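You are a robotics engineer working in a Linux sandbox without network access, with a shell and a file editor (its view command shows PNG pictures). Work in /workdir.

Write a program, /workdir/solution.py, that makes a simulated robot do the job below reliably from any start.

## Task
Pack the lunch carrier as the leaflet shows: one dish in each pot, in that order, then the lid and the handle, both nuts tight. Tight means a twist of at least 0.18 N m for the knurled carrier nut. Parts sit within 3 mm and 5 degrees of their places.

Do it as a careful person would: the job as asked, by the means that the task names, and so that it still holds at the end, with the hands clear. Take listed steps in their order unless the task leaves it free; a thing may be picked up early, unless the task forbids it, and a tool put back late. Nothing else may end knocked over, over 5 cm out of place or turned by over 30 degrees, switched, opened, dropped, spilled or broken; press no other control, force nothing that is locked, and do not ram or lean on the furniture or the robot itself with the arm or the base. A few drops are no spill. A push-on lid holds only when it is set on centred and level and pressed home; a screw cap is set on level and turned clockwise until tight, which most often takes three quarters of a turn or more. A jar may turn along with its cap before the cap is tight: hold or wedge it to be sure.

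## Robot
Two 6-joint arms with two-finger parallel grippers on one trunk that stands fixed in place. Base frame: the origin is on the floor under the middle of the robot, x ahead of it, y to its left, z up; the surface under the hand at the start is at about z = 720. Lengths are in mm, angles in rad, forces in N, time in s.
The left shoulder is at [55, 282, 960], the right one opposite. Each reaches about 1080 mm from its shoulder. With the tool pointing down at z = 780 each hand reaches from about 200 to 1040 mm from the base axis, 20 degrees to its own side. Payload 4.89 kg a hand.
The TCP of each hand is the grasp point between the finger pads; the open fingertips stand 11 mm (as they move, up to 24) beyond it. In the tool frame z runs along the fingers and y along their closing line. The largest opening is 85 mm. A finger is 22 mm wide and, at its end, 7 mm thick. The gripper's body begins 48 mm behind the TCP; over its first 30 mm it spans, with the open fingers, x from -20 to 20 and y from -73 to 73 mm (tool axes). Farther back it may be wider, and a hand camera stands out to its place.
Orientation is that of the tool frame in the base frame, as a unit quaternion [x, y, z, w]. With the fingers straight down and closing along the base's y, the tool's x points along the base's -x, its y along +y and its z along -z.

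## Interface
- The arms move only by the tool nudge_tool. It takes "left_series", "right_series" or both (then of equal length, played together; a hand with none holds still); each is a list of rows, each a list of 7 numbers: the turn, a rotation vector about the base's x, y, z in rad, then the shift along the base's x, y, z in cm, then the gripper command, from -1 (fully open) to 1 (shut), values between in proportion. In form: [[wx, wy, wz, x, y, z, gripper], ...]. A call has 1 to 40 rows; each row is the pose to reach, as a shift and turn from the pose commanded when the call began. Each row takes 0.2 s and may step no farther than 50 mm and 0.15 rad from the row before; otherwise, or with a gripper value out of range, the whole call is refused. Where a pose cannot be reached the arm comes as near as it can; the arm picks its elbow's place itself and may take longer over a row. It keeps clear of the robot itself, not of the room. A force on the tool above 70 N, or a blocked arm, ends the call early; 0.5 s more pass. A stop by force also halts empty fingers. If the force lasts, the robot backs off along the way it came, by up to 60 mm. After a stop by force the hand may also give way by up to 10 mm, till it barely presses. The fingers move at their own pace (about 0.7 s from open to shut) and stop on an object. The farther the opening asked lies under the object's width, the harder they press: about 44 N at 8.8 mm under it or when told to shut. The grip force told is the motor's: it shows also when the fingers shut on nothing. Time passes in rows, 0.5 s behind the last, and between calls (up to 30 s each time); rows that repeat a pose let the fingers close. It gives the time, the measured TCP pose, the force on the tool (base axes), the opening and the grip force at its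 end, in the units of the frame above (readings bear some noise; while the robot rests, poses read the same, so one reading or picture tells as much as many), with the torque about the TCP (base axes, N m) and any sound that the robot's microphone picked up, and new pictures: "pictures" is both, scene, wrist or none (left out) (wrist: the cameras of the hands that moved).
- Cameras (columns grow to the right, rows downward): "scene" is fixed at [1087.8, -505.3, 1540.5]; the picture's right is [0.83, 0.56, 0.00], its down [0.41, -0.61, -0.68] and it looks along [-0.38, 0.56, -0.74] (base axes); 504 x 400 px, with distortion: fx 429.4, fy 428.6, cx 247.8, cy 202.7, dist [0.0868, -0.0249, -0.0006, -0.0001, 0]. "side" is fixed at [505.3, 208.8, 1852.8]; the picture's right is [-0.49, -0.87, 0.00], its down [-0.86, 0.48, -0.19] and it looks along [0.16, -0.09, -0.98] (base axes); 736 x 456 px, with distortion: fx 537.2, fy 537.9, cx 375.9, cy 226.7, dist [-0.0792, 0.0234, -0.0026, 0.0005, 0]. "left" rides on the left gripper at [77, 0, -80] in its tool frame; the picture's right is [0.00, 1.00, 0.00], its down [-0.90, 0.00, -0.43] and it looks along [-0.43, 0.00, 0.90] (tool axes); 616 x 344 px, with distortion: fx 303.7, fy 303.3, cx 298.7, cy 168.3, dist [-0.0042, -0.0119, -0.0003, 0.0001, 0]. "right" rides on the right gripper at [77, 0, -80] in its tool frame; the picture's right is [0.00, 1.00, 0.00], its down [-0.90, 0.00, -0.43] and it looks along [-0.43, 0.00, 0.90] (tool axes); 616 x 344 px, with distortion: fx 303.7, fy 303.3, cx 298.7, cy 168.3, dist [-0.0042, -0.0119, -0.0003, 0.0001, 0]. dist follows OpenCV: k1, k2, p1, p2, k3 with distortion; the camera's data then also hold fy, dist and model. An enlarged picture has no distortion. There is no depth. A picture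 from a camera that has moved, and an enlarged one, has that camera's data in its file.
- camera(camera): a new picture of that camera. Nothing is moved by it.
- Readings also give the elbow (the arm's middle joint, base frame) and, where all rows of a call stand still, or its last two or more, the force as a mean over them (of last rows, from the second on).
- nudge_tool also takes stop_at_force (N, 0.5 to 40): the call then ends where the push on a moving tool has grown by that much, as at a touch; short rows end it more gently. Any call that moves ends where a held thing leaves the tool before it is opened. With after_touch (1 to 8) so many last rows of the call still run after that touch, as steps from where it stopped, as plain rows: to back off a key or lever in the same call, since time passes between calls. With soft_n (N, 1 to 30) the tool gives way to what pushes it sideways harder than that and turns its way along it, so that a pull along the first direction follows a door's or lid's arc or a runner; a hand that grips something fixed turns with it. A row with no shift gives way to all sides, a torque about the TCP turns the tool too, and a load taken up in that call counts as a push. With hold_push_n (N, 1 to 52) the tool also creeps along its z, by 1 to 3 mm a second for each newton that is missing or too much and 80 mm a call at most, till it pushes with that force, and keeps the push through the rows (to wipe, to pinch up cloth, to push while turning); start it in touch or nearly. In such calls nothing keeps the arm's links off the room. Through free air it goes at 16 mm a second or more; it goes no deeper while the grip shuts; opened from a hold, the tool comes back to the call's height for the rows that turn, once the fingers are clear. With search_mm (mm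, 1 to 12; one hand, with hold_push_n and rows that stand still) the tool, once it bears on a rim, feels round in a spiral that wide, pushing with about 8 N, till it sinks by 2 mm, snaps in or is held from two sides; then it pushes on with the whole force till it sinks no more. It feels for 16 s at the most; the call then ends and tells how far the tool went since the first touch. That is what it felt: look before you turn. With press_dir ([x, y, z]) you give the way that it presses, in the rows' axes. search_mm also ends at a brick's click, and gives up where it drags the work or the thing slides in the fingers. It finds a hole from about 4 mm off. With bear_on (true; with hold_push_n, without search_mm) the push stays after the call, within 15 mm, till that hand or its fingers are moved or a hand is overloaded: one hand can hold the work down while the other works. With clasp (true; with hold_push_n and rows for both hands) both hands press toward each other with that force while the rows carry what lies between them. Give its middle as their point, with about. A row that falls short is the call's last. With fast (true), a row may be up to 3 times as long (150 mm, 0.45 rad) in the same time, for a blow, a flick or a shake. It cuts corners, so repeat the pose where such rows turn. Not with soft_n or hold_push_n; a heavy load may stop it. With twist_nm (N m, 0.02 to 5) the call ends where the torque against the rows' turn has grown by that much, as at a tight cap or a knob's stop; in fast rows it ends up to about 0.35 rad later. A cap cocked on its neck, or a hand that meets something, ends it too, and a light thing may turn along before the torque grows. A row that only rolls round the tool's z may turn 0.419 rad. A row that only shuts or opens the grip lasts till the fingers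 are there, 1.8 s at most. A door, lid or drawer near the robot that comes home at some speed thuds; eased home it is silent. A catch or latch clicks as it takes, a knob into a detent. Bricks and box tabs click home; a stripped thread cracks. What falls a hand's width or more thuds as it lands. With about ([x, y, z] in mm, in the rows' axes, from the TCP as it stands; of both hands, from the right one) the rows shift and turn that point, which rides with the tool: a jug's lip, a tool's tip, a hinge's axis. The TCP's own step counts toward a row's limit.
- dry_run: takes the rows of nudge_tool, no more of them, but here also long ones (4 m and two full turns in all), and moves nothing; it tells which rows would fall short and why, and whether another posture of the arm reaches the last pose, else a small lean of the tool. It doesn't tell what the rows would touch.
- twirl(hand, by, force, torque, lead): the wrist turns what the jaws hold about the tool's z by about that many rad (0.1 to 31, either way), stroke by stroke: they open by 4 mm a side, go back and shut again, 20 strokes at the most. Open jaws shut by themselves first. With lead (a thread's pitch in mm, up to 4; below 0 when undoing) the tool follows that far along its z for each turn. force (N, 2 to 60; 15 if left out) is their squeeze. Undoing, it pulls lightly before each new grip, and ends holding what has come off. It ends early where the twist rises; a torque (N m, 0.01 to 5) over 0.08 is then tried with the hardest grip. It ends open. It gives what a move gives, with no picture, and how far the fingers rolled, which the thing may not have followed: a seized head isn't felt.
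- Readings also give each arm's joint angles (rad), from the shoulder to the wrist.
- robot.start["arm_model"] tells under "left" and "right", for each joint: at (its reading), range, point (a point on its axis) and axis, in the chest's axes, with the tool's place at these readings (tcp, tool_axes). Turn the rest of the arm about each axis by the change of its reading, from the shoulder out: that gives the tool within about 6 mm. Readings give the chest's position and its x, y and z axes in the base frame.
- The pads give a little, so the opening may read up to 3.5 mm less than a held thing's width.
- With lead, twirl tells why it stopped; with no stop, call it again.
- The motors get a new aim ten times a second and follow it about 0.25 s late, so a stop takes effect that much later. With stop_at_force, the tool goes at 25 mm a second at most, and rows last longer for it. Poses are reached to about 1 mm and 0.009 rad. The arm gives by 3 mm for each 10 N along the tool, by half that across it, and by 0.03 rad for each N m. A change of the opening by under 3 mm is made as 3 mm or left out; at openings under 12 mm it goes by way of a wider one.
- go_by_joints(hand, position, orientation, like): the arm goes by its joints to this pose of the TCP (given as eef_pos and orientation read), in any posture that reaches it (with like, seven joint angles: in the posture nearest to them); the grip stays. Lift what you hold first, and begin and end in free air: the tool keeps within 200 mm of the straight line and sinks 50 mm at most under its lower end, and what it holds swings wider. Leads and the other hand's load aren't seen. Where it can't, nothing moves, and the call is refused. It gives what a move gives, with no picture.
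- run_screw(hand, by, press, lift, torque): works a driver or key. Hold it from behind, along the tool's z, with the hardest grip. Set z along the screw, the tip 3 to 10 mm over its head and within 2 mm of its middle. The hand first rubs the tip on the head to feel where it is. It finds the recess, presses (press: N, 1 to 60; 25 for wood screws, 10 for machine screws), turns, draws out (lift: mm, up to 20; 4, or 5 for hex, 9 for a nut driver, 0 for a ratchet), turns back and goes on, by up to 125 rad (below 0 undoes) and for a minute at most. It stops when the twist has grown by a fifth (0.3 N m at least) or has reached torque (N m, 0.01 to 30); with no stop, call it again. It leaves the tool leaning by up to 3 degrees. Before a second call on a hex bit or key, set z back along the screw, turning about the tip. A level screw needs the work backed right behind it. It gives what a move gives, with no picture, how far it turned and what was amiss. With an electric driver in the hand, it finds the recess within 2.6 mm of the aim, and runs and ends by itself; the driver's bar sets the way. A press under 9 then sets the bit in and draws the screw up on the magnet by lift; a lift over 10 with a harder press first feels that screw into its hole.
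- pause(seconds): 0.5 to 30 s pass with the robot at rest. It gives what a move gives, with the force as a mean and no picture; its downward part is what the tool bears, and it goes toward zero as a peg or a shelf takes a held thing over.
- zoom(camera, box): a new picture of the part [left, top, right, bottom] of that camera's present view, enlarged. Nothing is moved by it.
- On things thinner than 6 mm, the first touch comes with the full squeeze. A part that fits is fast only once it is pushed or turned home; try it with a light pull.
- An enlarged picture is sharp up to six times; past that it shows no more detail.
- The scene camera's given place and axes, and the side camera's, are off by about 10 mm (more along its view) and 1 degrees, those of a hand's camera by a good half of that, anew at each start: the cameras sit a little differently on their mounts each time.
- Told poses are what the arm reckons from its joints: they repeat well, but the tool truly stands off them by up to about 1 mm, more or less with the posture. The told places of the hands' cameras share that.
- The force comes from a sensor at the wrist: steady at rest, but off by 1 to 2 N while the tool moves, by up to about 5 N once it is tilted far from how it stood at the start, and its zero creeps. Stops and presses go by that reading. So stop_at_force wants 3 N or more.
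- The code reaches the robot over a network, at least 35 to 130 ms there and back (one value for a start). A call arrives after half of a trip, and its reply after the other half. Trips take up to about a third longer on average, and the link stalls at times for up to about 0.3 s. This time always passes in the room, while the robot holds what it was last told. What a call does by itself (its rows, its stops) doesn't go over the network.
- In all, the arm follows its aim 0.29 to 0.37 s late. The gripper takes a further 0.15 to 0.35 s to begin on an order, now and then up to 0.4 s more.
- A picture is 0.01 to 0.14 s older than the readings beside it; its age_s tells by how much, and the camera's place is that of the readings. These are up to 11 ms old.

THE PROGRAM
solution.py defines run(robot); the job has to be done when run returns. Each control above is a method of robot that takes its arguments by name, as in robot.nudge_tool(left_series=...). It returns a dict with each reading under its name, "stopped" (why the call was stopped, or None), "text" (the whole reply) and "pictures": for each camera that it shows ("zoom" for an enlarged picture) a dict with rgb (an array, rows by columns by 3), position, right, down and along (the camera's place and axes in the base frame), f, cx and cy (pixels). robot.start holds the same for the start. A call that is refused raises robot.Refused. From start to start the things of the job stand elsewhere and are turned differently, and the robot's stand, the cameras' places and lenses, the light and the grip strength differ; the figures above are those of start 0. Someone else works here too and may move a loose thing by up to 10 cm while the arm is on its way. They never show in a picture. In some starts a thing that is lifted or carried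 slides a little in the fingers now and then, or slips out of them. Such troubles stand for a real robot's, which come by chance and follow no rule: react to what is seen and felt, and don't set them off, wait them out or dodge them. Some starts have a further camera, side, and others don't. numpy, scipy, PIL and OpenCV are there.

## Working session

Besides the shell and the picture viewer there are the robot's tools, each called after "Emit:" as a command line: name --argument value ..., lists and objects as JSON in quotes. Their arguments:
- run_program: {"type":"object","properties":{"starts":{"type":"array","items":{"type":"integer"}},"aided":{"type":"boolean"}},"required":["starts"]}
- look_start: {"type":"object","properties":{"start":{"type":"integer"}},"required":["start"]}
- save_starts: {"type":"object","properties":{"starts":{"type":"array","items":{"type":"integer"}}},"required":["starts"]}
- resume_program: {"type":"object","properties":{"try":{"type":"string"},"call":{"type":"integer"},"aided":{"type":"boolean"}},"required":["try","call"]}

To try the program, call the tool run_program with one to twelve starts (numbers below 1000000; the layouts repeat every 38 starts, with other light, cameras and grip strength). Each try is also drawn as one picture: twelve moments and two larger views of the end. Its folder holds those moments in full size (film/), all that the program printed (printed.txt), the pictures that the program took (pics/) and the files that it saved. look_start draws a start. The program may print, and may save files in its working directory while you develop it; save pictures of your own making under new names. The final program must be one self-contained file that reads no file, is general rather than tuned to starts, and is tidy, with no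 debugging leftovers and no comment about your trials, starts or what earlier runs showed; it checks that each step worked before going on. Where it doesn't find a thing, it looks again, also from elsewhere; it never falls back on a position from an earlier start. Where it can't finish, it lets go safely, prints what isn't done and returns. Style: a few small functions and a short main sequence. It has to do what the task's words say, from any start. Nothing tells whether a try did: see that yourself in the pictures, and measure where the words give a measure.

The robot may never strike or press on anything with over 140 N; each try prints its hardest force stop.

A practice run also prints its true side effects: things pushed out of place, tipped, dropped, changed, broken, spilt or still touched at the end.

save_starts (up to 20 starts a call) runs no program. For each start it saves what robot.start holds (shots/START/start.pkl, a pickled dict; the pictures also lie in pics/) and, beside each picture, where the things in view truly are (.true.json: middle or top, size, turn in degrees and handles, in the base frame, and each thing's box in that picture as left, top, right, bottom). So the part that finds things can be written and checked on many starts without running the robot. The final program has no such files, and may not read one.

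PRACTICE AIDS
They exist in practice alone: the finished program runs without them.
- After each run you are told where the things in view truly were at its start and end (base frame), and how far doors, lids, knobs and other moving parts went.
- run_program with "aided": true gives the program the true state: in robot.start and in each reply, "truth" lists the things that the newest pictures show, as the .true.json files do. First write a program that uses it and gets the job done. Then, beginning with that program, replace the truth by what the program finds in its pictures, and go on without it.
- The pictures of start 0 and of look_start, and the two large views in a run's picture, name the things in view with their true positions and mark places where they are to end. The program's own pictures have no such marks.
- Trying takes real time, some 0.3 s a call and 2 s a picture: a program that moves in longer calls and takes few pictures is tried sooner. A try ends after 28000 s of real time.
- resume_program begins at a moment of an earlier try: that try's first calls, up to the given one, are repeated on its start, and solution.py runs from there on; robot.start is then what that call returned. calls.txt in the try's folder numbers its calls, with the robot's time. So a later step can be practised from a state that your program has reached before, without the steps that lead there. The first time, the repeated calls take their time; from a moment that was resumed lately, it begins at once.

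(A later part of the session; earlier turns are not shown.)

Emit:
run_program --starts '[237,238,239,240,241,242,248,256,257,258,262,264]' --aided false

```text
start 237: the program ran to its end; ended at 1855 s after 1106 calls; force stops 0; side effects: none; picture: runs/045_start237/film.png
truly, at the start (base frame, mm): lunch carrier frame middle [759.0, 23.0, 816.0], turned -88.0 degrees; carrier pot middle [776.0, 199.0, 749.0], turned -88.0 degrees; thick corn cake middle [698.0, -376.0, 744.0], turned -8.0 degrees; carrier pot middle [632.0, 195.0, 749.0], turned -88.0 degrees; pork patty middle [760.0, -112.0, 741.0], turned -9.0 degrees; carrier pot middle [838.0, 443.0, 749.0], turned 53.0 degrees; green sauce tub middle [729.0, -287.0, 745.0], turned 35.0 degrees; carrier pot middle [627.0, 375.0, 749.0], turned -88.0 degrees; little caramel flan middle [585.0, -320.0, 740.0], turned -102.0 degrees; carrier lid middle [641.0, -145.0, 744.0], turned -88.0 degrees; carrier handle middle [624.0, 20.0, 760.0], turned -88.0 degrees; knurled carrier nut middle [822.0, -90.0, 738.0], turned 30.0 degrees; knurled carrier nut middle [787.0, -195.0, 738.0], turned -79.0 degrees; green serving mat middle [718.0, -323.0, 732.0], turned -88.0 degrees; lunch board middle [709.0, 22.0, 725.0], turned -88.0 degrees
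truly, at the end (base frame, mm): lunch carrier frame middle [757.0, 27.0, 816.0], turned -95.0 degrees; carrier pot middle [757.0, 27.0, 754.0], turned -95.0 degrees; thick corn cake middle [757.0, 27.0, 751.0], turned -44.0 degrees; carrier pot middle [756.0, 27.0, 788.0], turned -95.0 degrees; pork patty middle [756.0, 27.0, 786.0], turned -89.0 degrees; carrier pot middle [757.0, 26.0, 856.0], turned -95.0 degrees; green sauce tub middle [756.0, 28.0, 820.0], turned -1.0 degrees; carrier pot middle [757.0, 26.0, 822.0], turned -95.0 degrees; little caramel flan middle [757.0, 27.0, 853.0], turned -106.0 degrees; carrier lid middle [756.0, 27.0, 885.0], turned -95.0 degrees; carrier handle middle [757.0, 28.0, 910.0], turned -95.0 degrees; knurled carrier nut middle [763.0, 94.0, 891.0], turned 117.0 degrees; knurled carrier nut middle [751.0, -41.0, 891.0], turned 30.0 degrees; green serving mat middle [718.0, -323.0, 732.0], turned -88.0 degrees
[1074] tight left 40.0 0.48
[1088] tight right 41.0 0.42
[1098] The carrier is packed, and both nuts are tight.
[1106] END 1855 s

start 238: the program ran to its end; ended at 956 s after 625 calls; force stops 0; side effects: none; picture: runs/045_start238/film.png
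truly, at the start (base frame, mm): lunch carrier frame middle [755.0, -7.0, 816.0], turned -90.0 degrees; carrier pot middle [790.0, 169.0, 749.0], turned 98.0 degrees; thick corn cake middle [757.0, -195.0, 740.0], turned -47.0 degrees; carrier pot middle [633.0, 168.0, 749.0], turned -90.0 degrees; pork patty middle [594.0, -317.0, 744.0], turned 29.0 degrees; carrier pot middle [786.0, 443.0, 747.0], turned 177.0 degrees; green sauce tub middle [677.0, -345.0, 745.0], turned 160.0 degrees; carrier pot middle [618.0, 413.0, 749.0], turned 103.0 degrees; little caramel flan middle [571.0, -418.0, 740.0], turned 21.0 degrees; carrier lid middle [633.0, -172.0, 744.0], turned -90.0 degrees; carrier handle middle [620.0, -7.0, 760.0], turned -90.0 degrees; knurled carrier nut middle [836.0, -261.0, 738.0], turned -17.0 degrees; knurled carrier nut middle [787.0, -126.0, 738.0], turned -98.0 degrees; green serving mat middle [705.0, -352.0, 732.0], turned -90.0 degrees; lunch board middle [705.0, -7.0, 725.0], turned -90.0 degrees
truly, at the end (base frame, mm): lunch carrier frame middle [755.0, -7.0, 816.0], turned -90.0 degrees; carrier pot middle [754.0, -7.0, 755.0], turned -89.0 degrees; thick corn cake middle [755.0, -8.0, 752.0], turned -93.0 degrees; carrier pot middle [755.0, -7.0, 789.0], turned 90.0 degrees; pork patty middle [755.0, -8.0, 787.0], turned -3.0 degrees; carrier pot middle [786.0, 443.0, 747.0], turned 177.0 degrees; green sauce tub middle [755.0, -9.0, 821.0], turned 129.0 degrees; carrier pot middle [756.0, -7.0, 823.0], turned -90.0 degrees; little caramel flan middle [571.0, -418.0, 740.0], turned 21.0 degrees; carrier lid middle [633.0, -172.0, 744.0], turned -90.0 degrees; carrier handle middle [620.0, -7.0, 760.0], turned -90.0 degrees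; knurled carrier nut middle [836.0, -261.0, 738.0], turned -17.0 degrees; knurled carrier nut middle [787.0, -126.0, 738.0], turned -98.0 degrees; green serving mat middle [705.0, -352.0, 732.0], turned -90.0 degrees
[392] Trying again: the left arm was stopped: stopped in row 6 (left hand): the arm was blocked (forearm on something outside); the commanded pose is now the measured one.
[413] Trying again: the left arm was stopped: stopped in row 6 (left hand): the arm was blocked; the commanded pose is now the measured one.
[434] Trying again: the left arm was stopped: stopped in row 6 (left hand): the arm was blocked (forearm on something outside); the commanded pose is now the measured one.
[455] Trying again: the left arm was stopped: stopped in row 6 (left hand): the arm was blocked (forearm on something outside); the commanded pose is now the measured one.
[476] Trying again: the left arm was stopped: stopped in row 6 (left hand): the arm was blocked (forearm on something outside); the commanded pose is now the measured one.
[497] Trying again: the left arm was stopped: stopped in row 6 (left hand): the arm was blocked (forearm on something outside); the commanded pose is now the measured one.
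[518] Trying again: the left arm was stopped: stopped in row 6 (left hand): the arm was blocked (forearm on something outside); the commanded pose is now the measured one.
[539] Trying again: the left arm was stopped: stopped in row 6 (left hand): the arm was blocked (forearm on something outside); the commanded pose is now the measured one.
[560] Trying again: the left arm was stopped: stopped in row 6 (left hand): the arm was blocked (forearm on something outside); the commanded pose is now the measured one.
[581] Trying again: the left arm was stopped: stopped in row 6 (left hand): the arm was blocked; the commanded pose is now the measured one.
[602] Trying again: the left arm was stopped: stopped in row 6 (left hand): the arm was blocked (forearm on something outside); the commanded pose is now the measured one.
[623] Trying again: the left arm was stopped: stopped in row 6 (left hand): the arm was blocked (forearm on something outside); the commanded pose is now the measured one.
[623] The job is not done: the pot could not be put in its place.
[625] END 956 s

start 239: the program ran to its end; ended at 2156 s after 1208 calls; force stops 0; side effects: none; picture: runs/045_start239/film.png
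truly, at the start (base frame, mm): lunch carrier frame middle [810.0, 30.0, 816.0], turned -89.0 degrees; carrier pot middle [831.0, 205.0, 749.0], turned -89.0 degrees; thick corn cake middle [837.0, -247.0, 744.0], turned -89.0 degrees; carrier pot middle [674.0, 260.0, 749.0], turned -8.0 degrees; pork patty middle [783.0, -376.0, 745.0], turned 104.0 degrees; carrier pot middle [897.0, 442.0, 749.0], turned -59.0 degrees; green sauce tub middle [665.0, -259.0, 745.0], turned 167.0 degrees; carrier pot middle [691.0, 445.0, 749.0], turned -42.0 degrees; little caramel flan middle [640.0, -374.0, 740.0], turned -31.0 degrees; carrier lid middle [705.0, -136.0, 744.0], turned 0.0 degrees; carrier handle middle [675.0, 29.0, 760.0], turned -89.0 degrees; knurled carrier nut middle [828.0, -90.0, 738.0], turned -15.0 degrees; knurled carrier nut middle [878.0, -129.0, 738.0], turned -116.0 degrees; green serving mat middle [763.0, -316.0, 732.0], turned -89.0 degrees; lunch board middle [760.0, 29.0, 725.0], turned -89.0 degrees
truly, at the end (base frame, mm): lunch carrier frame middle [810.0, 29.0, 816.0], turned -90.0 degrees; carrier pot middle [809.0, 28.0, 754.0], turned 90.0 degrees; thick corn cake middle [810.0, 28.0, 751.0], turned -119.0 degrees; carrier pot middle [809.0, 29.0, 788.0], turned -90.0 degrees; pork patty middle [809.0, 28.0, 786.0], turned 73.0 degrees; carrier pot middle [808.0, 29.0, 822.0], turned -90.0 degrees; green sauce tub middle [809.0, 28.0, 820.0], turned 140.0 degrees; carrier pot middle [809.0, 29.0, 856.0], turned -90.0 degrees; little caramel flan middle [810.0, 28.0, 853.0], turned -29.0 degrees; carrier lid middle [809.0, 28.0, 885.0], turned 90.0 degrees; carrier handle middle [809.0, 30.0, 910.0], turned 90.0 degrees; knurled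 carrier nut middle [810.0, 97.0, 891.0], turned 79.0 degrees; knurled carrier nut middle [810.0, -39.0, 891.0], turned 11.0 degrees
[501] Trying again: the left arm fell short.
[612] Trying again: the fingers missed the nut.
[649] Trying again: the nut was not where it had been.
[1178] tight left 41.0 0.40
[1190] tight right 41.0 0.36
[1200] The carrier is packed, and both nuts are tight.
[1208] END 2156 s

start 240: the program ran to its end; ended at 1303 s after 815 calls; force stops 0; side effects: none; picture: runs/045_start240/film.png
truly, at the start (base frame, mm): lunch carrier frame middle [794.0, -33.0, 816.0], turned -90.0 degrees; carrier pot middle [816.0, 143.0, 749.0], turned -90.0 degrees; thick corn cake middle [797.0, -367.0, 744.0], turned 3.0 degrees; carrier pot middle [672.0, 142.0, 749.0], turned -90.0 degrees; pork patty middle [715.0, -436.0, 745.0], turned 82.0 degrees; carrier pot middle [854.0, 386.0, 749.0], turned 47.0 degrees; green sauce tub middle [589.0, -38.0, 738.0], turned -98.0 degrees; carrier pot middle [662.0, 417.0, 747.0], turned 78.0 degrees; little caramel flan middle [615.0, -368.0, 740.0], turned -142.0 degrees; carrier lid middle [714.0, -236.0, 744.0], turned -164.0 degrees; carrier handle middle [659.0, -33.0, 760.0], turned -90.0 degrees; knurled carrier nut middle [927.0, -169.0, 728.0], turned 165.0 degrees; knurled carrier nut middle [883.0, -272.0, 738.0], turned -30.0 degrees; green serving mat middle [745.0, -378.0, 732.0], turned -90.0 degrees; lunch board middle [744.0, -33.0, 725.0], turned -90.0 degrees
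truly, at the end (base frame, mm): lunch carrier frame middle [794.0, -33.0, 816.0], turned -90.0 degrees; carrier pot middle [794.0, -33.0, 755.0], turned 90.0 degrees; thick corn cake middle [795.0, -32.0, 752.0], turned -54.0 degrees; carrier pot middle [794.0, -33.0, 789.0], turned -90.0 degrees; pork patty middle [794.0, -32.0, 787.0], turned 51.0 degrees; carrier pot middle [794.0, -33.0, 823.0], turned -91.0 degrees; green sauce tub middle [794.0, -34.0, 821.0], turned -129.0 degrees; carrier pot middle [794.0, -33.0, 857.0], turned -90.0 degrees; little caramel flan middle [793.0, -33.0, 854.0], turned -142.0 degrees; carrier lid middle [794.0, -32.0, 886.0], turned -90.0 degrees; carrier handle middle [794.0, -34.0, 910.0], turned -90.0 degrees; knurled carrier nut middle [994.0, -83.0, 728.0], turned 128.0 degrees; knurled carrier nut middle [794.0, -101.0, 898.0], turned -120.0 degrees
[178] Trying again: the corn cake slipped out of the fingers.
[639] Trying again: the nut slipped out of the fingers.
[718] Trying again: the nut was not where it had been.
[726] Trying again: no way to grasp the nut.
[738] Trying again: no way to grasp the nut.
[746] Trying again: no way to grasp the nut.
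[754] Trying again: no way to grasp the nut.
[762] Trying again: no way to grasp the nut.
[774] Trying again: no way to grasp the nut.
[786] Trying again: no way to grasp the nut.
[794] Trying again: no way to grasp the nut.
[802] Trying again: no way to grasp the nut.
[814] Trying again: no way to grasp the nut.
[814] The job is not done: the nut could not be put in its place.
[815] END 1302 s

start 241: the program ran to its end; ended at 953 s after 547 calls; force stops 0; side effects: none; picture: runs/045_start241/film.png
truly, at the start (base frame, mm): lunch carrier frame middle [790.0, -76.0, 816.0], turned -90.0 degrees; carrier pot middle [870.0, 212.0, 749.0], turned 175.0 degrees; thick corn cake middle [782.0, -449.0, 744.0], turned -163.0 degrees; carrier pot middle [640.0, 152.0, 749.0], turned -124.0 degrees; pork patty middle [605.0, -382.0, 741.0], turned -175.0 degrees; carrier pot middle [838.0, 374.0, 747.0], turned 179.0 degrees; green sauce tub middle [796.0, -217.0, 741.0], turned 20.0 degrees; carrier pot middle [619.0, 354.0, 749.0], turned 44.0 degrees; little caramel flan middle [771.0, -340.0, 744.0], turned -77.0 degrees; carrier lid middle [669.0, -241.0, 744.0], turned -90.0 degrees; carrier handle middle [649.0, -41.0, 760.0], turned -77.0 degrees; knurled carrier nut middle [923.0, 10.0, 728.0], turned -36.0 degrees; knurled carrier nut middle [871.0, -301.0, 738.0], turned 142.0 degrees; green serving mat middle [741.0, -421.0, 732.0], turned -90.0 degrees; lunch board middle [740.0, -76.0, 725.0], turned -90.0 degrees
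truly, at the end (base frame, mm): lunch carrier frame middle [790.0, -76.0, 816.0], turned -90.0 degrees; carrier pot middle [790.0, -76.0, 789.0], turned 89.0 degrees; thick corn cake middle [792.0, -76.0, 752.0], turned 166.0 degrees; carrier pot middle [790.0, -76.0, 755.0], turned 90.0 degrees; pork patty middle [789.0, -74.0, 787.0], turned 157.0 degrees; carrier pot middle [838.0, 375.0, 747.0], turned 179.0 degrees; green sauce tub middle [796.0, -217.0, 741.0], turned 20.0 degrees; carrier pot middle [619.0, 354.0, 749.0], turned 44.0 degrees; little caramel flan middle [771.0, -340.0, 744.0], turned -77.0 degrees; carrier lid middle [669.0, -241.0, 744.0], turned -90.0 degrees; carrier handle middle [649.0, -41.0, 760.0], turned -77.0 degrees; knurled carrier nut middle [923.0, 10.0, 728.0], turned -36.0 degrees; knurled carrier nut middle [871.0, -301.0, 738.0], turned 142.0 degrees
[121] Trying again: the fingers missed the pot.
[160] Trying again: the pot was not where it had been.
[349] Trying again: the left arm was stopped: stopped in row 5 (left hand): the arm was blocked; the commanded pose is now the measured one.
[370] Trying again: the left arm was stopped: stopped in row 5 (left hand): the arm was blocked (forearm on something outside); the commanded pose is now the measured one.
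[391] Trying again: the left arm was stopped: stopped in row 5 (left hand): the arm was blocked (forearm on something outside); the commanded pose is now the measured one.
[412] Trying again: the left arm was stopped: stopped in row 5 (left hand): the arm was blocked; the commanded pose is now the measured one.
[433] Trying again: the left arm was stopped: stopped in row 5 (left hand): the arm was blocked; the commanded pose is now the measured one.
[454] Trying again: the left arm was stopped: stopped in row 5 (left hand): the arm was blocked; the commanded pose is now the measured one.
[456] Trying again: the left arm was stopped: stopped in row 3 (left hand): the arm was blocked; the commanded pose is now the measured one.
[458] Trying again: the left arm was stopped: stopped in row 3 (left hand): the arm was blocked (forearm on something outside); the commanded pose is now the measured one.
[481] Trying again: the left arm was stopped: stopped in row 5 (left hand): the arm was blocked (forearm on something outside); the commanded pose is now the measured one.
[502] Trying again: the left arm was stopped: stopped in row 5 (left hand): the arm was blocked (forearm on something outside); the commanded pose is now the measured one.
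[523] Trying again: the left arm was stopped: stopped in row 5 (left hand): the arm was blocked; the commanded pose is now the measured one.
[544] Trying again: the left arm was stopped: stopped in row 5 (left hand): the arm was blocked (forearm on something outside); the commanded pose is now the measured one.
[544] The job is not done: the pot could not be put in its place.
[546] Trying again: the left arm was stopped: stopped in row 3 (left hand): the arm was blocked; the commanded pose is now the measured one.
[547] END 953 s

start 242: the program ran to its end; ended at 2526 s after 1481 calls; force stops 0; side effects: carrier patty broken; picture: runs/045_start242/film.png
truly, at the start (base frame, mm): lunch carrier frame middle [842.0, -2.0, 816.0], turned -89.0 degrees; carrier pot middle [945.0, 171.0, 747.0], turned -178.0 degrees; thick corn cake middle [831.0, -175.0, 740.0], turned 92.0 degrees; carrier pot middle [777.0, 225.0, 749.0], turned -99.0 degrees; pork patty middle [784.0, -310.0, 745.0], turned 129.0 degrees; carrier pot middle [914.0, 416.0, 749.0], turned -82.0 degrees; green sauce tub middle [660.0, -426.0, 741.0], turned -151.0 degrees; carrier pot middle [734.0, 419.0, 749.0], turned -87.0 degrees; little caramel flan middle [680.0, -314.0, 742.0], turned 29.0 degrees; carrier lid middle [722.0, -168.0, 744.0], turned -89.0 degrees; carrier handle middle [683.0, 6.0, 756.0], turned 158.0 degrees; knurled carrier nut middle [924.0, -271.0, 738.0], turned -33.0 degrees; knurled carrier nut middle [930.0, -204.0, 738.0], turned -166.0 degrees; lunch board middle [792.0, -2.0, 725.0], turned -89.0 degrees; green serving mat middle [797.0, -347.0, 732.0], turned -89.0 degrees
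truly, at the end (base frame, mm): lunch carrier frame middle [851.0, 7.0, 816.0], turned -95.0 degrees; carrier pot middle [852.0, 7.0, 754.0], turned -95.0 degrees; thick corn cake middle [844.0, -13.0, 751.0], turned 92.0 degrees; carrier pot middle [851.0, 6.0, 788.0], turned -95.0 degrees; pork patty middle [851.0, 5.0, 786.0], turned 126.0 degrees; carrier pot middle [851.0, 6.0, 822.0], turned -95.0 degrees; green sauce tub middle [851.0, 6.0, 820.0], turned 172.0 degrees; carrier pot middle [851.0, 6.0, 856.0], turned 84.0 degrees; little caramel flan middle [851.0, 5.0, 853.0], turned 51.0 degrees; carrier lid middle [850.0, 7.0, 885.0], turned -95.0 degrees; carrier handle middle [850.0, 7.0, 910.0], turned -95.0 degrees; knurled carrier nut middle [846.0, -61.0, 891.0], turned -118.0 degrees; knurled carrier nut middle [857.0, 74.0, 891.0], turned 118.0 degrees
[176] Trying again: the corn cake slipped out of the fingers.
[226] Trying again: the corn cake slipped out of the fingers.
[242] Trying again: no way to grasp the corn cake.
[252] Trying again: no way to grasp the corn cake.
[262] Trying again: no way to grasp the corn cake.
[272] Trying again: no way to grasp the corn cake.
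[367] Trying again: the fingers got no hold on the pork patty.
[425] Trying again: the fingers got no hold on the pork patty.
[482] Trying again: the fingers got no hold on the pork patty.
[539] Trying again: the fingers got no hold on the pork patty.
[1450] tight left 41.0 0.47
[1463] tight right 41.0 0.37
[1473] The carrier is packed, and both nuts are tight.
[1481] END 2526 s

start 248: the program ran to its end; ended at 2012 s after 1176 calls; force stops 0; side effects: none; picture: runs/045_start248/film.png
truly, at the start (base frame, mm): lunch carrier frame middle [758.0, 47.0, 816.0], turned -91.0 degrees; carrier pot middle [784.0, 221.0, 749.0], turned -91.0 degrees; thick corn cake middle [751.0, -253.0, 744.0], turned -91.0 degrees; carrier pot middle [640.0, 224.0, 749.0], turned -91.0 degrees; pork patty middle [749.0, -343.0, 745.0], turned -91.0 degrees; carrier pot middle [800.0, 424.0, 749.0], turned 53.0 degrees; green sauce tub middle [599.0, -241.0, 745.0], turned -22.0 degrees; carrier pot middle [617.0, 479.0, 749.0], turned 4.0 degrees; little caramel flan middle [632.0, -382.0, 744.0], turned 137.0 degrees; carrier lid middle [632.0, -116.0, 744.0], turned -91.0 degrees; carrier handle middle [623.0, 50.0, 760.0], turned -91.0 degrees; knurled carrier nut middle [823.0, -216.0, 738.0], turned 119.0 degrees; knurled carrier nut middle [841.0, -149.0, 738.0], turned 159.0 degrees; green serving mat middle [700.0, -297.0, 732.0], turned -91.0 degrees; lunch board middle [708.0, 48.0, 725.0], turned -91.0 degrees
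truly, at the end (base frame, mm): lunch carrier frame middle [759.0, 48.0, 816.0], turned -91.0 degrees; carrier pot middle [758.0, 48.0, 754.0], turned -91.0 degrees; thick corn cake middle [761.0, 47.0, 751.0], turned -62.0 degrees; carrier pot middle [759.0, 49.0, 788.0], turned -92.0 degrees; pork patty middle [759.0, 47.0, 786.0], turned -62.0 degrees; carrier pot middle [759.0, 47.0, 822.0], turned -92.0 degrees; green sauce tub middle [759.0, 48.0, 820.0], turned -7.0 degrees; carrier pot middle [758.0, 48.0, 856.0], turned 89.0 degrees; little caramel flan middle [760.0, 47.0, 853.0], turned 135.0 degrees; carrier lid middle [759.0, 49.0, 885.0], turned -91.0 degrees; carrier handle middle [759.0, 47.0, 910.0], turned -92.0 degrees; knurled carrier nut middle [757.0, -20.0, 891.0], turned 52.0 degrees; knurled carrier nut middle [760.0, 116.0, 891.0], turned 85.0 degrees; green serving mat middle [700.0, -297.0, 732.0], turned -91.0 degrees
[124] Trying again: the fingers met something beside the pot.
[160] Trying again: the pot was not where it had been.
[1128] tight right 40.0 0.42
[1158] tight left 41.0 0.40
[1168] The carrier is packed, and both nuts are tight.
[1176] END 2012 s

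start 256: the program ran to its end; ended at 2124 s after 1205 calls; force stops 0; side effects: none; picture: runs/045_start256/film.png
truly, at the start (base frame, mm): lunch carrier frame middle [846.0, -5.0, 816.0], turned -90.0 degrees; carrier pot middle [888.0, 201.0, 749.0], turned 2.0 degrees; thick corn cake middle [895.0, -297.0, 744.0], turned 98.0 degrees; carrier pot middle [723.0, 169.0, 749.0], turned -90.0 degrees; pork patty middle [842.0, -415.0, 745.0], turned 142.0 degrees; carrier pot middle [871.0, 442.0, 748.0], turned -175.0 degrees; green sauce tub middle [834.0, -137.0, 741.0], turned 7.0 degrees; carrier pot middle [722.0, 349.0, 749.0], turned -90.0 degrees; little caramel flan middle [749.0, -450.0, 739.0], turned 119.0 degrees; carrier lid middle [726.0, -171.0, 744.0], turned -90.0 degrees; carrier handle middle [711.0, -6.0, 760.0], turned -90.0 degrees; knurled carrier nut middle [973.0, -202.0, 728.0], turned -109.0 degrees; knurled carrier nut middle [962.0, -256.0, 728.0], turned 34.0 degrees; lunch board middle [796.0, -5.0, 725.0], turned -90.0 degrees; green serving mat middle [799.0, -350.0, 732.0], turned -90.0 degrees
truly, at the end (base frame, mm): lunch carrier frame middle [846.0, -5.0, 816.0], turned -90.0 degrees; carrier pot middle [846.0, -4.0, 754.0], turned -90.0 degrees; thick corn cake middle [847.0, -5.0, 751.0], turned 69.0 degrees; carrier pot middle [845.0, -5.0, 788.0], turned -90.0 degrees; pork patty middle [847.0, -5.0, 786.0], turned 112.0 degrees; carrier pot middle [846.0, -4.0, 856.0], turned 89.0 degrees; green sauce tub middle [846.0, -5.0, 820.0], turned 21.0 degrees; carrier pot middle [847.0, -4.0, 822.0], turned -90.0 degrees; carrier lid middle [845.0, -4.0, 885.0], turned -90.0 degrees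; carrier handle middle [845.0, -5.0, 910.0], turned -90.0 degrees; knurled carrier nut middle [847.0, 63.0, 891.0], turned 176.0 degrees; knurled carrier nut middle [846.0, -73.0, 891.0], turned -83.0 degrees
[367] Trying again: the left arm was stopped: stopped in row 6 (left hand): the arm was blocked (forearm on something outside); the commanded pose is now the measured one.
[388] Trying again: the left arm was stopped: stopped in row 6 (left hand): the arm was blocked (forearm on something outside); the commanded pose is now the measured one.
[409] Trying again: the left arm was stopped: stopped in row 6 (left hand): the arm was blocked (forearm on something outside); the commanded pose is now the measured one.
[637] Trying again: the nut slipped out of the fingers.
[1162] tight left 41.0 0.35
[1187] tight right 41.0 0.39
[1197] The carrier is packed, and both nuts are tight.
[1205] END 2124 s

start 257: the program ran to its end; ended at 2458 s after 1497 calls; force stops 0; side effects: carrier cake broken; picture: runs/045_start257/film.png
truly, at the start (base frame, mm): lunch carrier frame middle [755.0, -7.0, 816.0], turned -90.0 degrees; carrier pot middle [777.0, 168.0, 749.0], turned -90.0 degrees; thick corn cake middle [820.0, -280.0, 742.0], turned 122.0 degrees; carrier pot middle [633.0, 168.0, 749.0], turned -90.0 degrees; pork patty middle [551.0, -375.0, 738.0], turned -92.0 degrees; carrier pot middle [811.0, 392.0, 749.0], turned -80.0 degrees; green sauce tub middle [671.0, -319.0, 745.0], turned 139.0 degrees; carrier pot middle [570.0, 377.0, 749.0], turned -104.0 degrees; little caramel flan middle [759.0, -431.0, 744.0], turned -15.0 degrees; carrier lid middle [633.0, -172.0, 744.0], turned -90.0 degrees; carrier handle middle [620.0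, -7.0, 760.0], turned -90.0 degrees; knurled carrier nut middle [830.0, -191.0, 738.0], turned 78.0 degrees; knurled carrier nut middle [869.0, 43.0, 728.0], turned -118.0 degrees; green serving mat middle [705.0, -352.0, 732.0], turned -90.0 degrees; lunch board middle [705.0, -7.0, 725.0], turned -90.0 degrees
truly, at the end (base frame, mm): lunch carrier frame middle [757.0, -10.0, 816.0], turned -89.0 degrees; carrier pot middle [758.0, -10.0, 754.0], turned -89.0 degrees; thick corn cake middle [758.0, -10.0, 751.0], turned 87.0 degrees; carrier pot middle [758.0, -10.0, 788.0], turned -89.0 degrees; pork patty middle [756.0, -10.0, 786.0], turned -94.0 degrees; carrier pot middle [757.0, -10.0, 822.0], turned -89.0 degrees; green sauce tub middle [758.0, -10.0, 820.0], turned 107.0 degrees; carrier pot middle [757.0, -10.0, 856.0], turned 90.0 degrees; little caramel flan middle [758.0, -10.0, 853.0], turned -14.0 degrees; carrier lid middle [758.0, -10.0, 885.0], turned -89.0 degrees; carrier handle middle [757.0, -9.0, 910.0], turned -89.0 degrees; knurled carrier nut middle [758.0, -78.0, 891.0], turned -172.0 degrees; knurled carrier nut middle [756.0, 58.0, 891.0], turned 111.0 degrees; green serving mat middle [705.0, -352.0, 732.0], turned -90.0 degrees
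[214] Trying again: the corn cake has shifted.
[231] Trying again: the corn cake has shifted.
[318] Trying again: the fingers got no hold on the pork patty.
[341] Trying again: the pork patty has shifted.
[360] Trying again: the pork patty has shifted.
[407] Trying again: the fingers got no hold on the pork patty.
[427] Trying again: the pork patty has shifted.
[443] Trying again: the left arm fell short.
[460] Trying again: the left arm fell short.
[612] Trying again: the pot slipped out of the fingers.
[853] Trying again: the fingers missed the nut.
[889] Trying again: the nut was not where it had been.
[1470] tight right 41.0 0.45
[1479] tight left 42.0 0.43
[1489] The carrier is packed, and both nuts are tight.
[1497] END 2458 s

start 258: the program ran to its end; ended at 1988 s after 1117 calls; force stops 0; side effects: none; picture: runs/045_start258/film.png
truly, at the start (base frame, mm): lunch carrier frame middle [860.0, -9.0, 816.0], turned -93.0 degrees; carrier pot middle [915.0, 163.0, 749.0], turned -13.0 degrees; thick corn cake middle [839.0, -289.0, 744.0], turned -134.0 degrees; carrier pot middle [746.0, 172.0, 749.0], turned -93.0 degrees; pork patty middle [822.0, -458.0, 738.0], turned 20.0 degrees; carrier pot middle [925.0, 416.0, 749.0], turned 90.0 degrees; green sauce tub middle [750.0, -290.0, 745.0], turned 7.0 degrees; carrier pot middle [755.0, 352.0, 749.0], turned -93.0 degrees; little caramel flan middle [708.0, -379.0, 744.0], turned 56.0 degrees; carrier lid middle [730.0, -168.0, 744.0], turned -93.0 degrees; carrier handle middle [725.0, -2.0, 760.0], turned -93.0 degrees; knurled carrier nut middle [912.0, -204.0, 738.0], turned 25.0 degrees; knurled carrier nut middle [914.0, -147.0, 738.0], turned 100.0 degrees; green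 serving mat middle [793.0, -351.0, 732.0], turned -93.0 degrees; lunch board middle [810.0, -6.0, 725.0], turned -93.0 degrees
truly, at the end (base frame, mm): lunch carrier frame middle [860.0, -8.0, 816.0], turned -93.0 degrees; carrier pot middle [860.0, -8.0, 754.0], turned 87.0 degrees; thick corn cake middle [859.0, -9.0, 751.0], turned -92.0 degrees; carrier pot middle [860.0, -8.0, 788.0], turned -93.0 degrees; pork patty middle [859.0, -9.0, 786.0], turned 80.0 degrees; carrier pot middle [859.0, -9.0, 856.0], turned -94.0 degrees; green sauce tub middle [857.0, -9.0, 820.0], turned 80.0 degrees; carrier pot middle [860.0, -8.0, 822.0], turned 87.0 degrees; little caramel flan middle [859.0, -9.0, 853.0], turned 84.0 degrees; carrier lid middle [860.0, -10.0, 885.0], turned -93.0 degrees; carrier handle middle [859.0, -7.0, 910.0], turned -93.0 degrees; knurled carrier nut middle [856.0, -76.0, 891.0], turned -59.0 degrees; knurled carrier nut middle [864.0, 59.0, 891.0], turned -21.0 degrees
[1074] tight left 41.0 0.43
[1099] tight right 41.0 0.44
[1109] The carrier is packed, and both nuts are tight.
[1117] END 1988 s

start 262: the program ran to its end; ended at 1186 s after 719 calls; force stops 0; side effects: none; picture: runs/045_start262/film.png
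truly, at the start (base frame, mm): lunch carrier frame middle [813.0, 102.0, 816.0], turned -88.0 degrees; carrier pot middle [829.0, 278.0, 749.0], turned -88.0 degrees; thick corn cake middle [823.0, -198.0, 744.0], turned -88.0 degrees; carrier pot middle [654.0, 294.0, 749.0], turned -140.0 degrees; pork patty middle [647.0, -354.0, 738.0], turned 169.0 degrees; carrier pot middle [880.0, 511.0, 749.0], turned -14.0 degrees; green sauce tub middle [616.0, -207.0, 737.0], turned 96.0 degrees; carrier pot middle [670.0, 505.0, 749.0], turned -94.0 degrees; little caramel flan middle [718.0, -210.0, 744.0], turned 67.0 degrees; carrier lid middle [697.0, -67.0, 744.0], turned -88.0 degrees; carrier handle middle [678.0, 98.0, 760.0], turned -88.0 degrees; knurled carrier nut middle [882.0, -93.0, 738.0], turned 22.0 degrees; knurled carrier nut middle [841.0, -10.0, 738.0], turned 103.0 degrees; green serving mat middle [774.0, -244.0, 732.0], turned -88.0 degrees; lunch board middle [763.0, 101.0, 725.0], turned -88.0 degrees
truly, at the end (base frame, mm): lunch carrier frame middle [813.0, 102.0, 816.0], turned -88.0 degrees; carrier pot middle [813.0, 102.0, 755.0], turned -88.0 degrees; thick corn cake middle [812.0, 101.0, 752.0], turned -41.0 degrees; carrier pot middle [813.0, 103.0, 789.0], turned 92.0 degrees; pork patty middle [813.0, 101.0, 787.0], turned -143.0 degrees; carrier pot middle [813.0, 103.0, 823.0], turned -89.0 degrees; green sauce tub middle [813.0, 102.0, 821.0], turned 74.0 degrees; carrier pot middle [813.0, 102.0, 857.0], turned 91.0 degrees; little caramel flan middle [813.0, 102.0, 854.0], turned 99.0 degrees; carrier lid middle [813.0, 103.0, 886.0], turned -88.0 degrees; carrier handle middle [686.0, 47.0, 740.0], turned -59.0 degrees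; knurled carrier nut middle [882.0, -93.0, 738.0], turned 22.0 degrees; knurled carrier nut middle [841.0, -10.0, 738.0], turned 103.0 degrees
[354] Trying again: the pot slipped out of the fingers.
[624] Trying again: the handle slipped out of the fingers.
[718] The job is not done: the handle is not to be found.
[719] END 1186 s

start 264: the program ran to its end; ended at 2038 s after 1100 calls; force stops 0; side effects: none; picture: runs/045_start264/film.png
truly, at the start (base frame, mm): lunch carrier frame middle [800.0, 118.0, 816.0], turned -89.0 degrees; carrier pot middle [818.0, 293.0, 749.0], turned -89.0 degrees; thick corn cake middle [730.0, -335.0, 738.0], turned -171.0 degrees; carrier pot middle [674.0, 289.0, 749.0], turned -89.0 degrees; pork patty middle [730.0, -249.0, 745.0], turned -92.0 degrees; carrier pot middle [826.0, 537.0, 749.0], turned 51.0 degrees; green sauce tub middle [796.0, -155.0, 745.0], turned -15.0 degrees; carrier pot middle [618.0, 497.0, 749.0], turned 109.0 degrees; little caramel flan middle [641.0, -270.0, 742.0], turned -95.0 degrees; carrier lid middle [682.0, -50.0, 744.0], turned -89.0 degrees; carrier handle middle [665.0, 114.0, 760.0], turned -89.0 degrees; knurled carrier nut middle [841.0, -30.0, 738.0], turned -110.0 degrees; knurled carrier nut middle [865.0, -94.0, 738.0], turned -147.0 degrees; green serving mat middle [759.0, -229.0, 732.0], turned -89.0 degrees; lunch board middle [750.0, 116.0, 725.0], turned -89.0 degrees
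truly, at the end (base frame, mm): lunch carrier frame middle [800.0, 116.0, 816.0], turned -88.0 degrees; carrier pot middle [800.0, 116.0, 754.0], turned -88.0 degrees; thick corn cake middle [800.0, 116.0, 751.0], turned -124.0 degrees; carrier pot middle [799.0, 116.0, 788.0], turned -88.0 degrees; pork patty middle [800.0, 116.0, 786.0], turned -45.0 degrees; carrier pot middle [800.0, 115.0, 856.0], turned -89.0 degrees; green sauce tub middle [800.0, 115.0, 820.0], turned 33.0 degrees; carrier pot middle [799.0, 116.0, 822.0], turned 92.0 degrees; little caramel flan middle [800.0, 114.0, 853.0], turned -94.0 degrees; carrier lid middle [800.0, 116.0, 885.0], turned -88.0 degrees; carrier handle middle [799.0, 117.0, 910.0], turned -89.0 degrees; knurled carrier nut middle [798.0, 184.0, 891.0], turned 6.0 degrees; knurled carrier nut middle [802.0, 48.0, 891.0], turned 173.0 degrees
[1073] tight left 40.0 0.39
[1082] tight right 40.0 0.43
[1092] The carrier is packed, and both nuts are tight.
[1100] END 2038 s
```

```bash
cd /workdir; for r in runs/045_*; do echo == $r; grep -hE "pinch" $r/log.txt | sed -e 's/  */ /g' | cut -c1-150; done
```

```text
== runs/045_start237
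[ 162 239 p58] pinch corn cake opening 49.8 width 50.0 forces [1.86] short -0.1 calls 10
[ 246 372 p78] pinch pork patty opening 51.5 width 51.6 forces [1.98] short 0.2 calls 10
[ 327 497 p98] pinch sauce tub opening 47.0 width 48.0 forces [4.02] short 0.4 calls 8
[ 411 626 p118] pinch flan opening 48.0 width 48.8 forces [1.44] short 0.4 calls 10
== runs/045_start238
[ 164 245 p58] pinch corn cake opening 49.8 width 49.6 forces [2.72] short 0.0 calls 10
[ 249 380 p78] pinch pork patty opening 51.5 width 51.6 forces [1.38] short 0.2 calls 10
[ 360 546 p102] pinch sauce tub opening 47.0 width 48.0 forces [4.48] short -0.0 calls 8
== runs/045_start239
[ 169 278 p60] pinch corn cake opening 49.8 width 49.6 forces [2.04] short -0.4 calls 10
[ 253 418 p80] pinch pork patty opening 51.5 width 51.6 forces [1.76] short -0.8 calls 10
[ 335 553 p100] pinch sauce tub opening 47.0 width 48.1 forces [3.28] short 0.0 calls 8
[ 419 687 p120] pinch flan opening 48.0 width 48.1 forces [1.86] short -0.1 calls 10
== runs/045_start240
[ 172 279 p62] pinch corn cake opening 49.8 width 49.7 forces [2.7] short 0.3 calls 10
[ 215 340 p71] pinch corn cake opening 49.0 width 48.2 forces [3.2] short -0.2 calls 10
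[ 310 499 p91] pinch pork patty opening 50.7 width 50.8 forces [0.78 1.82] short -0.1 calls 21
[ 391 630 p111] pinch sauce tub opening 47.0 width 47.5 forces [3.84] short -0.8 calls 8
[ 486 780 p131] pinch flan opening 47.2 width 46.4 forces [1.26 2.78] short -0.6 calls 21
== runs/045_start241
[ 233 421 p84] pinch corn cake opening 49.8 width 49.6 forces [2.16] short -0.4 calls 10
[ 317 565 p104] pinch pork patty opening 51.5 width 51.9 forces [1.62] short -0.6 calls 10
== runs/045_start242
[ 168 265 p60] pinch corn cake opening 49.8 width 49.6 forces [2.84] short -0.2 calls 10
[ 220 336 p71] pinch corn cake opening 49.0 width 49.6 forces [5.48] short -0.8 calls 10
[ 367 592 p106] pinch pork patty opening 49.9 width 50.0 forces [1.28 0.1 0.04] short -0.2 calls 32
[ 425 686 p115] pinch pork patty opening 49.9 width 50.0 forces [0.04 0.56 0. ] short -0.1 calls 31
[ 482 780 p124] pinch pork patty opening 49.9 width 50.0 forces [0.04 0.1 0.06] short -0.1 calls 30
[ 539 872 p133] pinch pork patty opening 49.9 width 50.0 forces [0.06 0.12 0.06] short 0.2 calls 30
[ 587 952 p142] pinch pork patty opening 50.7 width 51.2 forces [1.2 1.82] short 0.3 calls 21
[ 669 1084 p162] pinch sauce tub opening 47.0 width 48.0 forces [2.62] short 0.2 calls 8
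[ 713 1149 p172] pinch sauce tub opening 47.0 width 47.6 forces [5.22] short -0.1 calls 8
[ 795 1274 p192] pinch flan opening 48.0 width 48.0 forces [2.42] short -0.1 calls 10
== runs/045_start248
[ 231 366 p88] pinch corn cake opening 49.8 width 48.8 forces [3.38] short -0.3 calls 10
[ 315 501 p108] pinch pork patty opening 51.5 width 51.9 forces [2.02] short -0.3 calls 10
[ 396 625 p128] pinch sauce tub opening 47.0 width 47.6 forces [4.04] short -0.1 calls 8
[ 479 749 p148] pinch flan opening 48.0 width 47.2 forces [2.42] short -0.0 calls 10
== runs/045_start256
[ 170 276 p62] pinch corn cake opening 49.8 width 49.5 forces [2.28] short -0.4 calls 10
[ 254 417 p82] pinch pork patty opening 51.5 width 51.9 forces [1.76] short -0.5 calls 10
[ 335 551 p102] pinch sauce tub opening 47.0 width 48.0 forces [3.36] short -0.4 calls 8
[ 482 791 p146] pinch flan opening 48.0 width 48.9 forces [1.36] short -0.6 calls 10
== runs/045_start257
[ 184 274 p58] pinch corn cake opening 48.2 width 46.3 forces [0.1 0.7 1.86] short -0.4 calls 31
[ 318 478 p94] pinch pork patty opening 49.9 width 49.9 forces [1.16 0.02] short -2.4 calls 26
[ 407 615 p120] pinch pork patty opening 49.9 width 50.4 forces [0.06 0.06] short -7.8 calls 25
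[ 493 754 p151] pinch pork patty opening 51.5 width 51.5 forces [1.72] short -0.3 calls 10
[ 574 879 p171] pinch sauce tub opening 47.0 width 48.1 forces [3.84] short 0.4 calls 8
[ 700 1074 p200] pinch flan opening 47.2 width 46.8 forces [1.14 2.14] short 0.4 calls 21
== runs/045_start258
[ 172 273 p58] pinch corn cake opening 49.0 width 47.7 forces [0.04 1.58] short -0.1 calls 20
[ 256 416 p78] pinch pork patty opening 51.5 width 52.1 forces [1.38] short -0.1 calls 10
[ 339 556 p98] pinch sauce tub opening 47.0 width 48.1 forces [3.78] short -0.7 calls 8
[ 435 714 p118] pinch flan opening 47.2 width 47.7 forces [1.08 1.3 ] short -0.3 calls 21
== runs/045_start262
[ 214 381 p81] pinch corn cake opening 49.8 width 49.5 forces [2.08] short 0.0 calls 10
[ 316 550 p102] pinch pork patty opening 50.7 width 51.1 forces [1.28 1.44] short -0.4 calls 21
[ 425 718 p131] pinch sauce tub opening 47.0 width 48.0 forces [5.56] short -0.2 calls 8
[ 468 779 p141] pinch sauce tub opening 47.0 width 48.0 forces [3.32] short 0.3 calls 8
[ 549 903 p161] pinch flan opening 48.0 width 48.0 forces [1.62] short -0.2 calls 10
== runs/045_start264
[ 178 291 p66] pinch corn cake opening 49.8 width 49.2 forces [2.32] short 0.2 calls 10
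[ 277 464 p86] pinch pork patty opening 51.5 width 51.5 forces [0.8 1.56] short -0.2 calls 25
[ 363 617 p106] pinch sauce tub opening 47.0 width 47.9 forces [3.78] short 0.3 calls 8
[ 446 760 p126] pinch flan opening 48.0 width 45.9 forces [3.16] short 0.5 calls 10
```

```bash
cd /workdir && for s in 238 241 256; do echo == $s; grep -E "PLAN pot|stop left.*blocked|>>>" runs/045_start$s/log.txt | sed -e 's/  */ /g' | cut -c1-200 | head -16; done; sed -n '/^\[ 37[0-9]/,/^\[ 395/p' runs/045_start238/log.txt | cut -c1-220; sed -n 385,396p runs/045_start238/calls.txt | cut -c1-330
```

```text
== 238
[ 99 138 p43] PLAN pot 1 ('left', array([-0. , 0. , -1.43]), array([ 0. , -0. , 1.57])) 0.8s
[ 185 273 p63] PLAN pot 1 ('left', array([-0. , 0. , -1.57]), array([-0. , 0. , 1.57])) 1.1s
[ 270 408 p83] PLAN pot 1 ('left', array([ 0.29, 0.07, -1.34]), array([-0.3 , 0. , 1.57])) 0.3s
[ 381 573 p107] PLAN pot 1 ('left', array([-0.19, 0.01, -0.05]), array([ 0. , -0. , -1.57])) 0.2s
[ 392 591 p111] stop left stopped in row 6 (left hand): the arm was blocked (forearm o [779.9, 389.4, 985.4] [0.0, 0.6, -0.8] 30.0 ['the left forearm leant on something, up to 43 N', 'stops so far: 1'
[ 392 591 p111] >>> Trying again: the left arm was stopped: stopped in row 6 (left hand): the arm was blocked (forearm on something outside); the commanded pose is now the measured one.
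[ 403 610 p115] PLAN pot 1 ('left', array([-0.18, 0.1 , -0.07]), array([ 0.1 , -0. , -1.57])) 0.2s
[ 413 622 p119] stop left stopped in row 6 (left hand): the arm was blocked; the comma [789.4, 401.2, 986.8] [0.2, 0.3, -0.7] 29.6 ['the left forearm leant on something, up to 32 N', 'stops so far: 2'
[ 413 622 p119] >>> Trying again: the left arm was stopped: stopped in row 6 (left hand): the arm was blocked; the commanded pose is now the measured one.
[ 424 641 p123] PLAN pot 1 ('left', array([-0.19, -0.1 , -0.05]), array([-0.1 , 0. , -1.57])) 0.2s
[ 434 654 p127] stop left stopped in row 6 (left hand): the arm was blocked (forearm o [771.7, 401.7, 985.0] [-0.2, 0.0, -0.7] 29.6 ['the left forearm leant on something, up to 38 N', 'stops so far: 3
[ 434 654 p127] >>> Trying again: the left arm was stopped: stopped in row 6 (left hand): the arm was blocked (forearm on something outside); the commanded pose is now the measured one.
[ 445 673 p131] PLAN pot 1 ('left', array([-0.17, -0.1 , 0.16]), array([-0.1 , -0.02, -1.37])) 0.1s
[ 455 686 p135] stop left stopped in row 6 (left hand): the arm was blocked (forearm o [782.8, 402.8, 986.0] [-0.3, 0.1, -0.9] 29.1 ['the left forearm leant on something, up to 35 N', 'stops so far: 4
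[ 455 686 p135] >>> Trying again: the left arm was stopped: stopped in row 6 (left hand): the arm was blocked (forearm on something outside); the commanded pose is now the measured one.
[ 466 704 p139] PLAN pot 1 ('left', array([-0.19, 0. , 0.15]), array([ 0. , -0. , -1.37])) 0.2s
== 241
[ 106 182 p45] PLAN pot 1 ('right', array([-0. , 0. , 0.98]), array([-0. , -0. , -1.56])) 0.8s
[ 121 207 p50] >>> Trying again: the fingers missed the pot.
[ 160 297 p65] >>> Trying again: the pot was not where it had been.
[ 170 314 p69] PLAN pot 1 ('right', array([ 0.08, -0.06, 0.98]), array([-0.1 , -0. , -1.56])) 0.7s
[ 254 452 p89] PLAN pot 1 ('left', array([ 0. , 0. , -0.09]), array([-0. , 0. , -1.56])) 0.2s
[ 338 598 p109] PLAN pot 1 ('left', array([-0.19, 0. , -0.02]), array([-0. , 0. , -1.56])) 0.2s
[ 349 617 p113] stop left stopped in row 5 (left hand): the arm was blocked; the comma [832.0, 337.2, 985.5] [0.3, -0.9, -0.1] 29.5 ['the left forearm leant on something, up to 21 N', 'stops so far: 1
[ 349 617 p113] >>> Trying again: the left arm was stopped: stopped in row 5 (left hand): the arm was blocked; the commanded pose is now the measured one.
[ 360 647 p117] PLAN pot 1 ('left', array([-0.19, -0.09, -0.01]), array([-0.1 , -0. , -1.56])) 0.2s
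[ 370 661 p121] stop left stopped in row 5 (left hand): the arm was blocked (forearm o [823.2, 337.7, 985.4] [0.1, -0.4, -0.5] 30.0 ['the left forearm leant on something, up to 20 N', 'stops so far: 2
[ 370 661 p121] >>> Trying again: the left arm was stopped: stopped in row 5 (left hand): the arm was blocked (forearm on something outside); the commanded pose is now the measured one.
[ 381 681 p125] PLAN pot 1 ('left', array([-0.19, 0.01, -0.02]), array([-0. , 0. , -1.56])) 0.2s
[ 391 695 p129] stop left stopped in row 5 (left hand): the arm was blocked (forearm o [830.9, 338.0, 985.1] [-0.1, 0.0, -0.3] 29.3 ['the left forearm leant on something, up to 34 N', 'stops so far: 3
[ 391 695 p129] >>> Trying again: the left arm was stopped: stopped in row 5 (left hand): the arm was blocked (forearm on something outside); the commanded pose is now the measured one.
[ 402 715 p133] PLAN pot 1 ('left', array([-0.16, 0.1 , -0.23]), array([ 0.1 , -0.02, -1.76])) 0.1s
[ 412 731 p137] stop left stopped in row 5 (left hand): the arm was blocked; the comma [830.9, 338.4, 984.9] [0.5, -0.8, 0.2] 29.5 ['the left forearm leant on something, up to 25 N', 'stops so far: 4'
== 256
[ 106 166 p47] PLAN pot 1 ('left', array([-0. , 0. , 0.03]), array([-0. , 0. , -1.56])) 0.2s
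[ 191 307 p67] PLAN pot 1 ('left', array([-0. , -0. , -1.56]), array([-0. , -0. , -1.56])) 0.8s
[ 275 449 p87] PLAN pot 1 ('left', array([ 0.1 , 0. , -1.56]), array([ 0.1 , 0. , -1.56])) 0.3s
[ 356 580 p107] PLAN pot 1 ('left', array([-0.2 , 0. , 0.09]), array([-0. , 0. , -1.56])) 0.1s
[ 367 601 p111] stop left stopped in row 6 (left hand): the arm was blocked (forearm o [870.8, 399.4, 985.4] [-1.2, -1.9, -0.1] 29.1 ['the left forearm leant on something, up to 47 N', 'stops so far: 
[ 367 601 p111] >>> Trying again: the left arm was stopped: stopped in row 6 (left hand): the arm was blocked (forearm on something outside); the commanded pose is now the measured one.
[ 378 622 p115] PLAN pot 1 ('left', array([-0.19, -0.1 , 0.1 ]), array([-0.1 , -0. , -1.56])) 0.1s
[ 388 636 p119] stop left stopped in row 6 (left hand): the arm was blocked (forearm o [865.0, 400.6, 985.8] [-0.3, -1.2, -0.1] 29.1 ['the left forearm leant on something, up to 31 N', 'stops so far: 
[ 388 636 p119] >>> Trying again: the left arm was stopped: stopped in row 6 (left hand): the arm was blocked (forearm on something outside); the commanded pose is now the measured one.
[ 399 657 p123] PLAN pot 1 ('left', array([-0.21, 0.1 , 0.08]), array([ 0.1 , 0. , -1.56])) 0.1s
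[ 409 670 p127] stop left stopped in row 6 (left hand): the arm was blocked (forearm o [878.7, 399.3, 986.2] [-0.3, -1.0, 0.0] 29.1 ['the left forearm leant on something, up to 67 N', 'stops so far: 3
[ 409 670 p127] >>> Trying again: the left arm was stopped: stopped in row 6 (left hand): the arm was blocked (forearm on something outside); the commanded pose is now the measured one.
[ 420 691 p131] PLAN pot 1 ('left', array([-0.11, -0.29, 0.32]), array([-0.29, -0.06, -1.36])) 0.1s
[ 637 1033 p188] >>> Trying again: the nut slipped out of the fingers.
[1162 2050 p210] >>> tight left 41.0 0.35
[1187 2094 p210] >>> tight right 41.0 0.39
[ 377   570 p105]  see pot right match 0.89 [755.9  -7.3 803.7] yaw -90.0 tilt 0.0 0.2s
[ 377   570 p105]    carrier 0.82 [755.   -7.4 730.7] yaw 90.0 tilt 0.0
[ 381   573 p107]  see sauce tub right match 0.84 [754.3  -9.5 809.3] yaw -25.3 tilt 3.6 0.1s
[ 381   573 p107] PACK pot
[ 381   573 p107] PLAN pot 1 ('left', array([-0.19,  0.01, -0.05]), array([ 0.  , -0.  , -1.57])) 0.2s
[ 386   581 p109]  see pot left match 0.85 [756.3  -6.9 803.6] yaw -89.7 tilt 0.0 0.1s
[ 386   581 p109]    carrier 0.78 [755.5  -7.  730.4] yaw 90.4 tilt 0.0
[ 390   586 p111]  see pot left match 0.83 [785.7 439.7 728.8] yaw 177.0 tilt 10.9 0.1s
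[ 392   591 p111]    stop left stopped in row 6 (left hand): the arm was blocked (forearm o [779.9, 389.4, 985.4] [0.0, 0.6, -0.8] 30.0 ['the left forearm leant on something, up to 43 N', 'stops so far: 1']
[ 392   591 p111] >>> Trying again: the left arm was stopped: stopped in row 6 (left hand): the arm was blocked (forearm on something outside); the commanded pose is now the measured one.
[ 393   593 p111]    stop left  [780.0, 389.6, 985.5] [0.1, 0.6, -0.8] 84.4 ['stops so far: 1']
[ 394   596 p111]    stop left  [419.6, 329.4, 1049.9] [0.0, 0.2, -0.1] 84.4 ['stops so far: 1']
[ 395   599 p111]    stop right  [730.5, -96.2, 1059.6] [0.1, -0.1, 0.7] 84.4 ['stops so far: 1']
385 581.4 s nudge_tool
386 581.4 s zoom
387 584.4 s nudge_tool
388 584.5 s zoom
389 586.4 s nudge_tool
390 586.4 s zoom
391 588.4 s nudge_tool
392 591.1 s nudge_tool
393 592.9 s nudge_tool
394 595.8 s nudge_tool
395 598.7 s nudge_tool
396 598.8 s zoom
```

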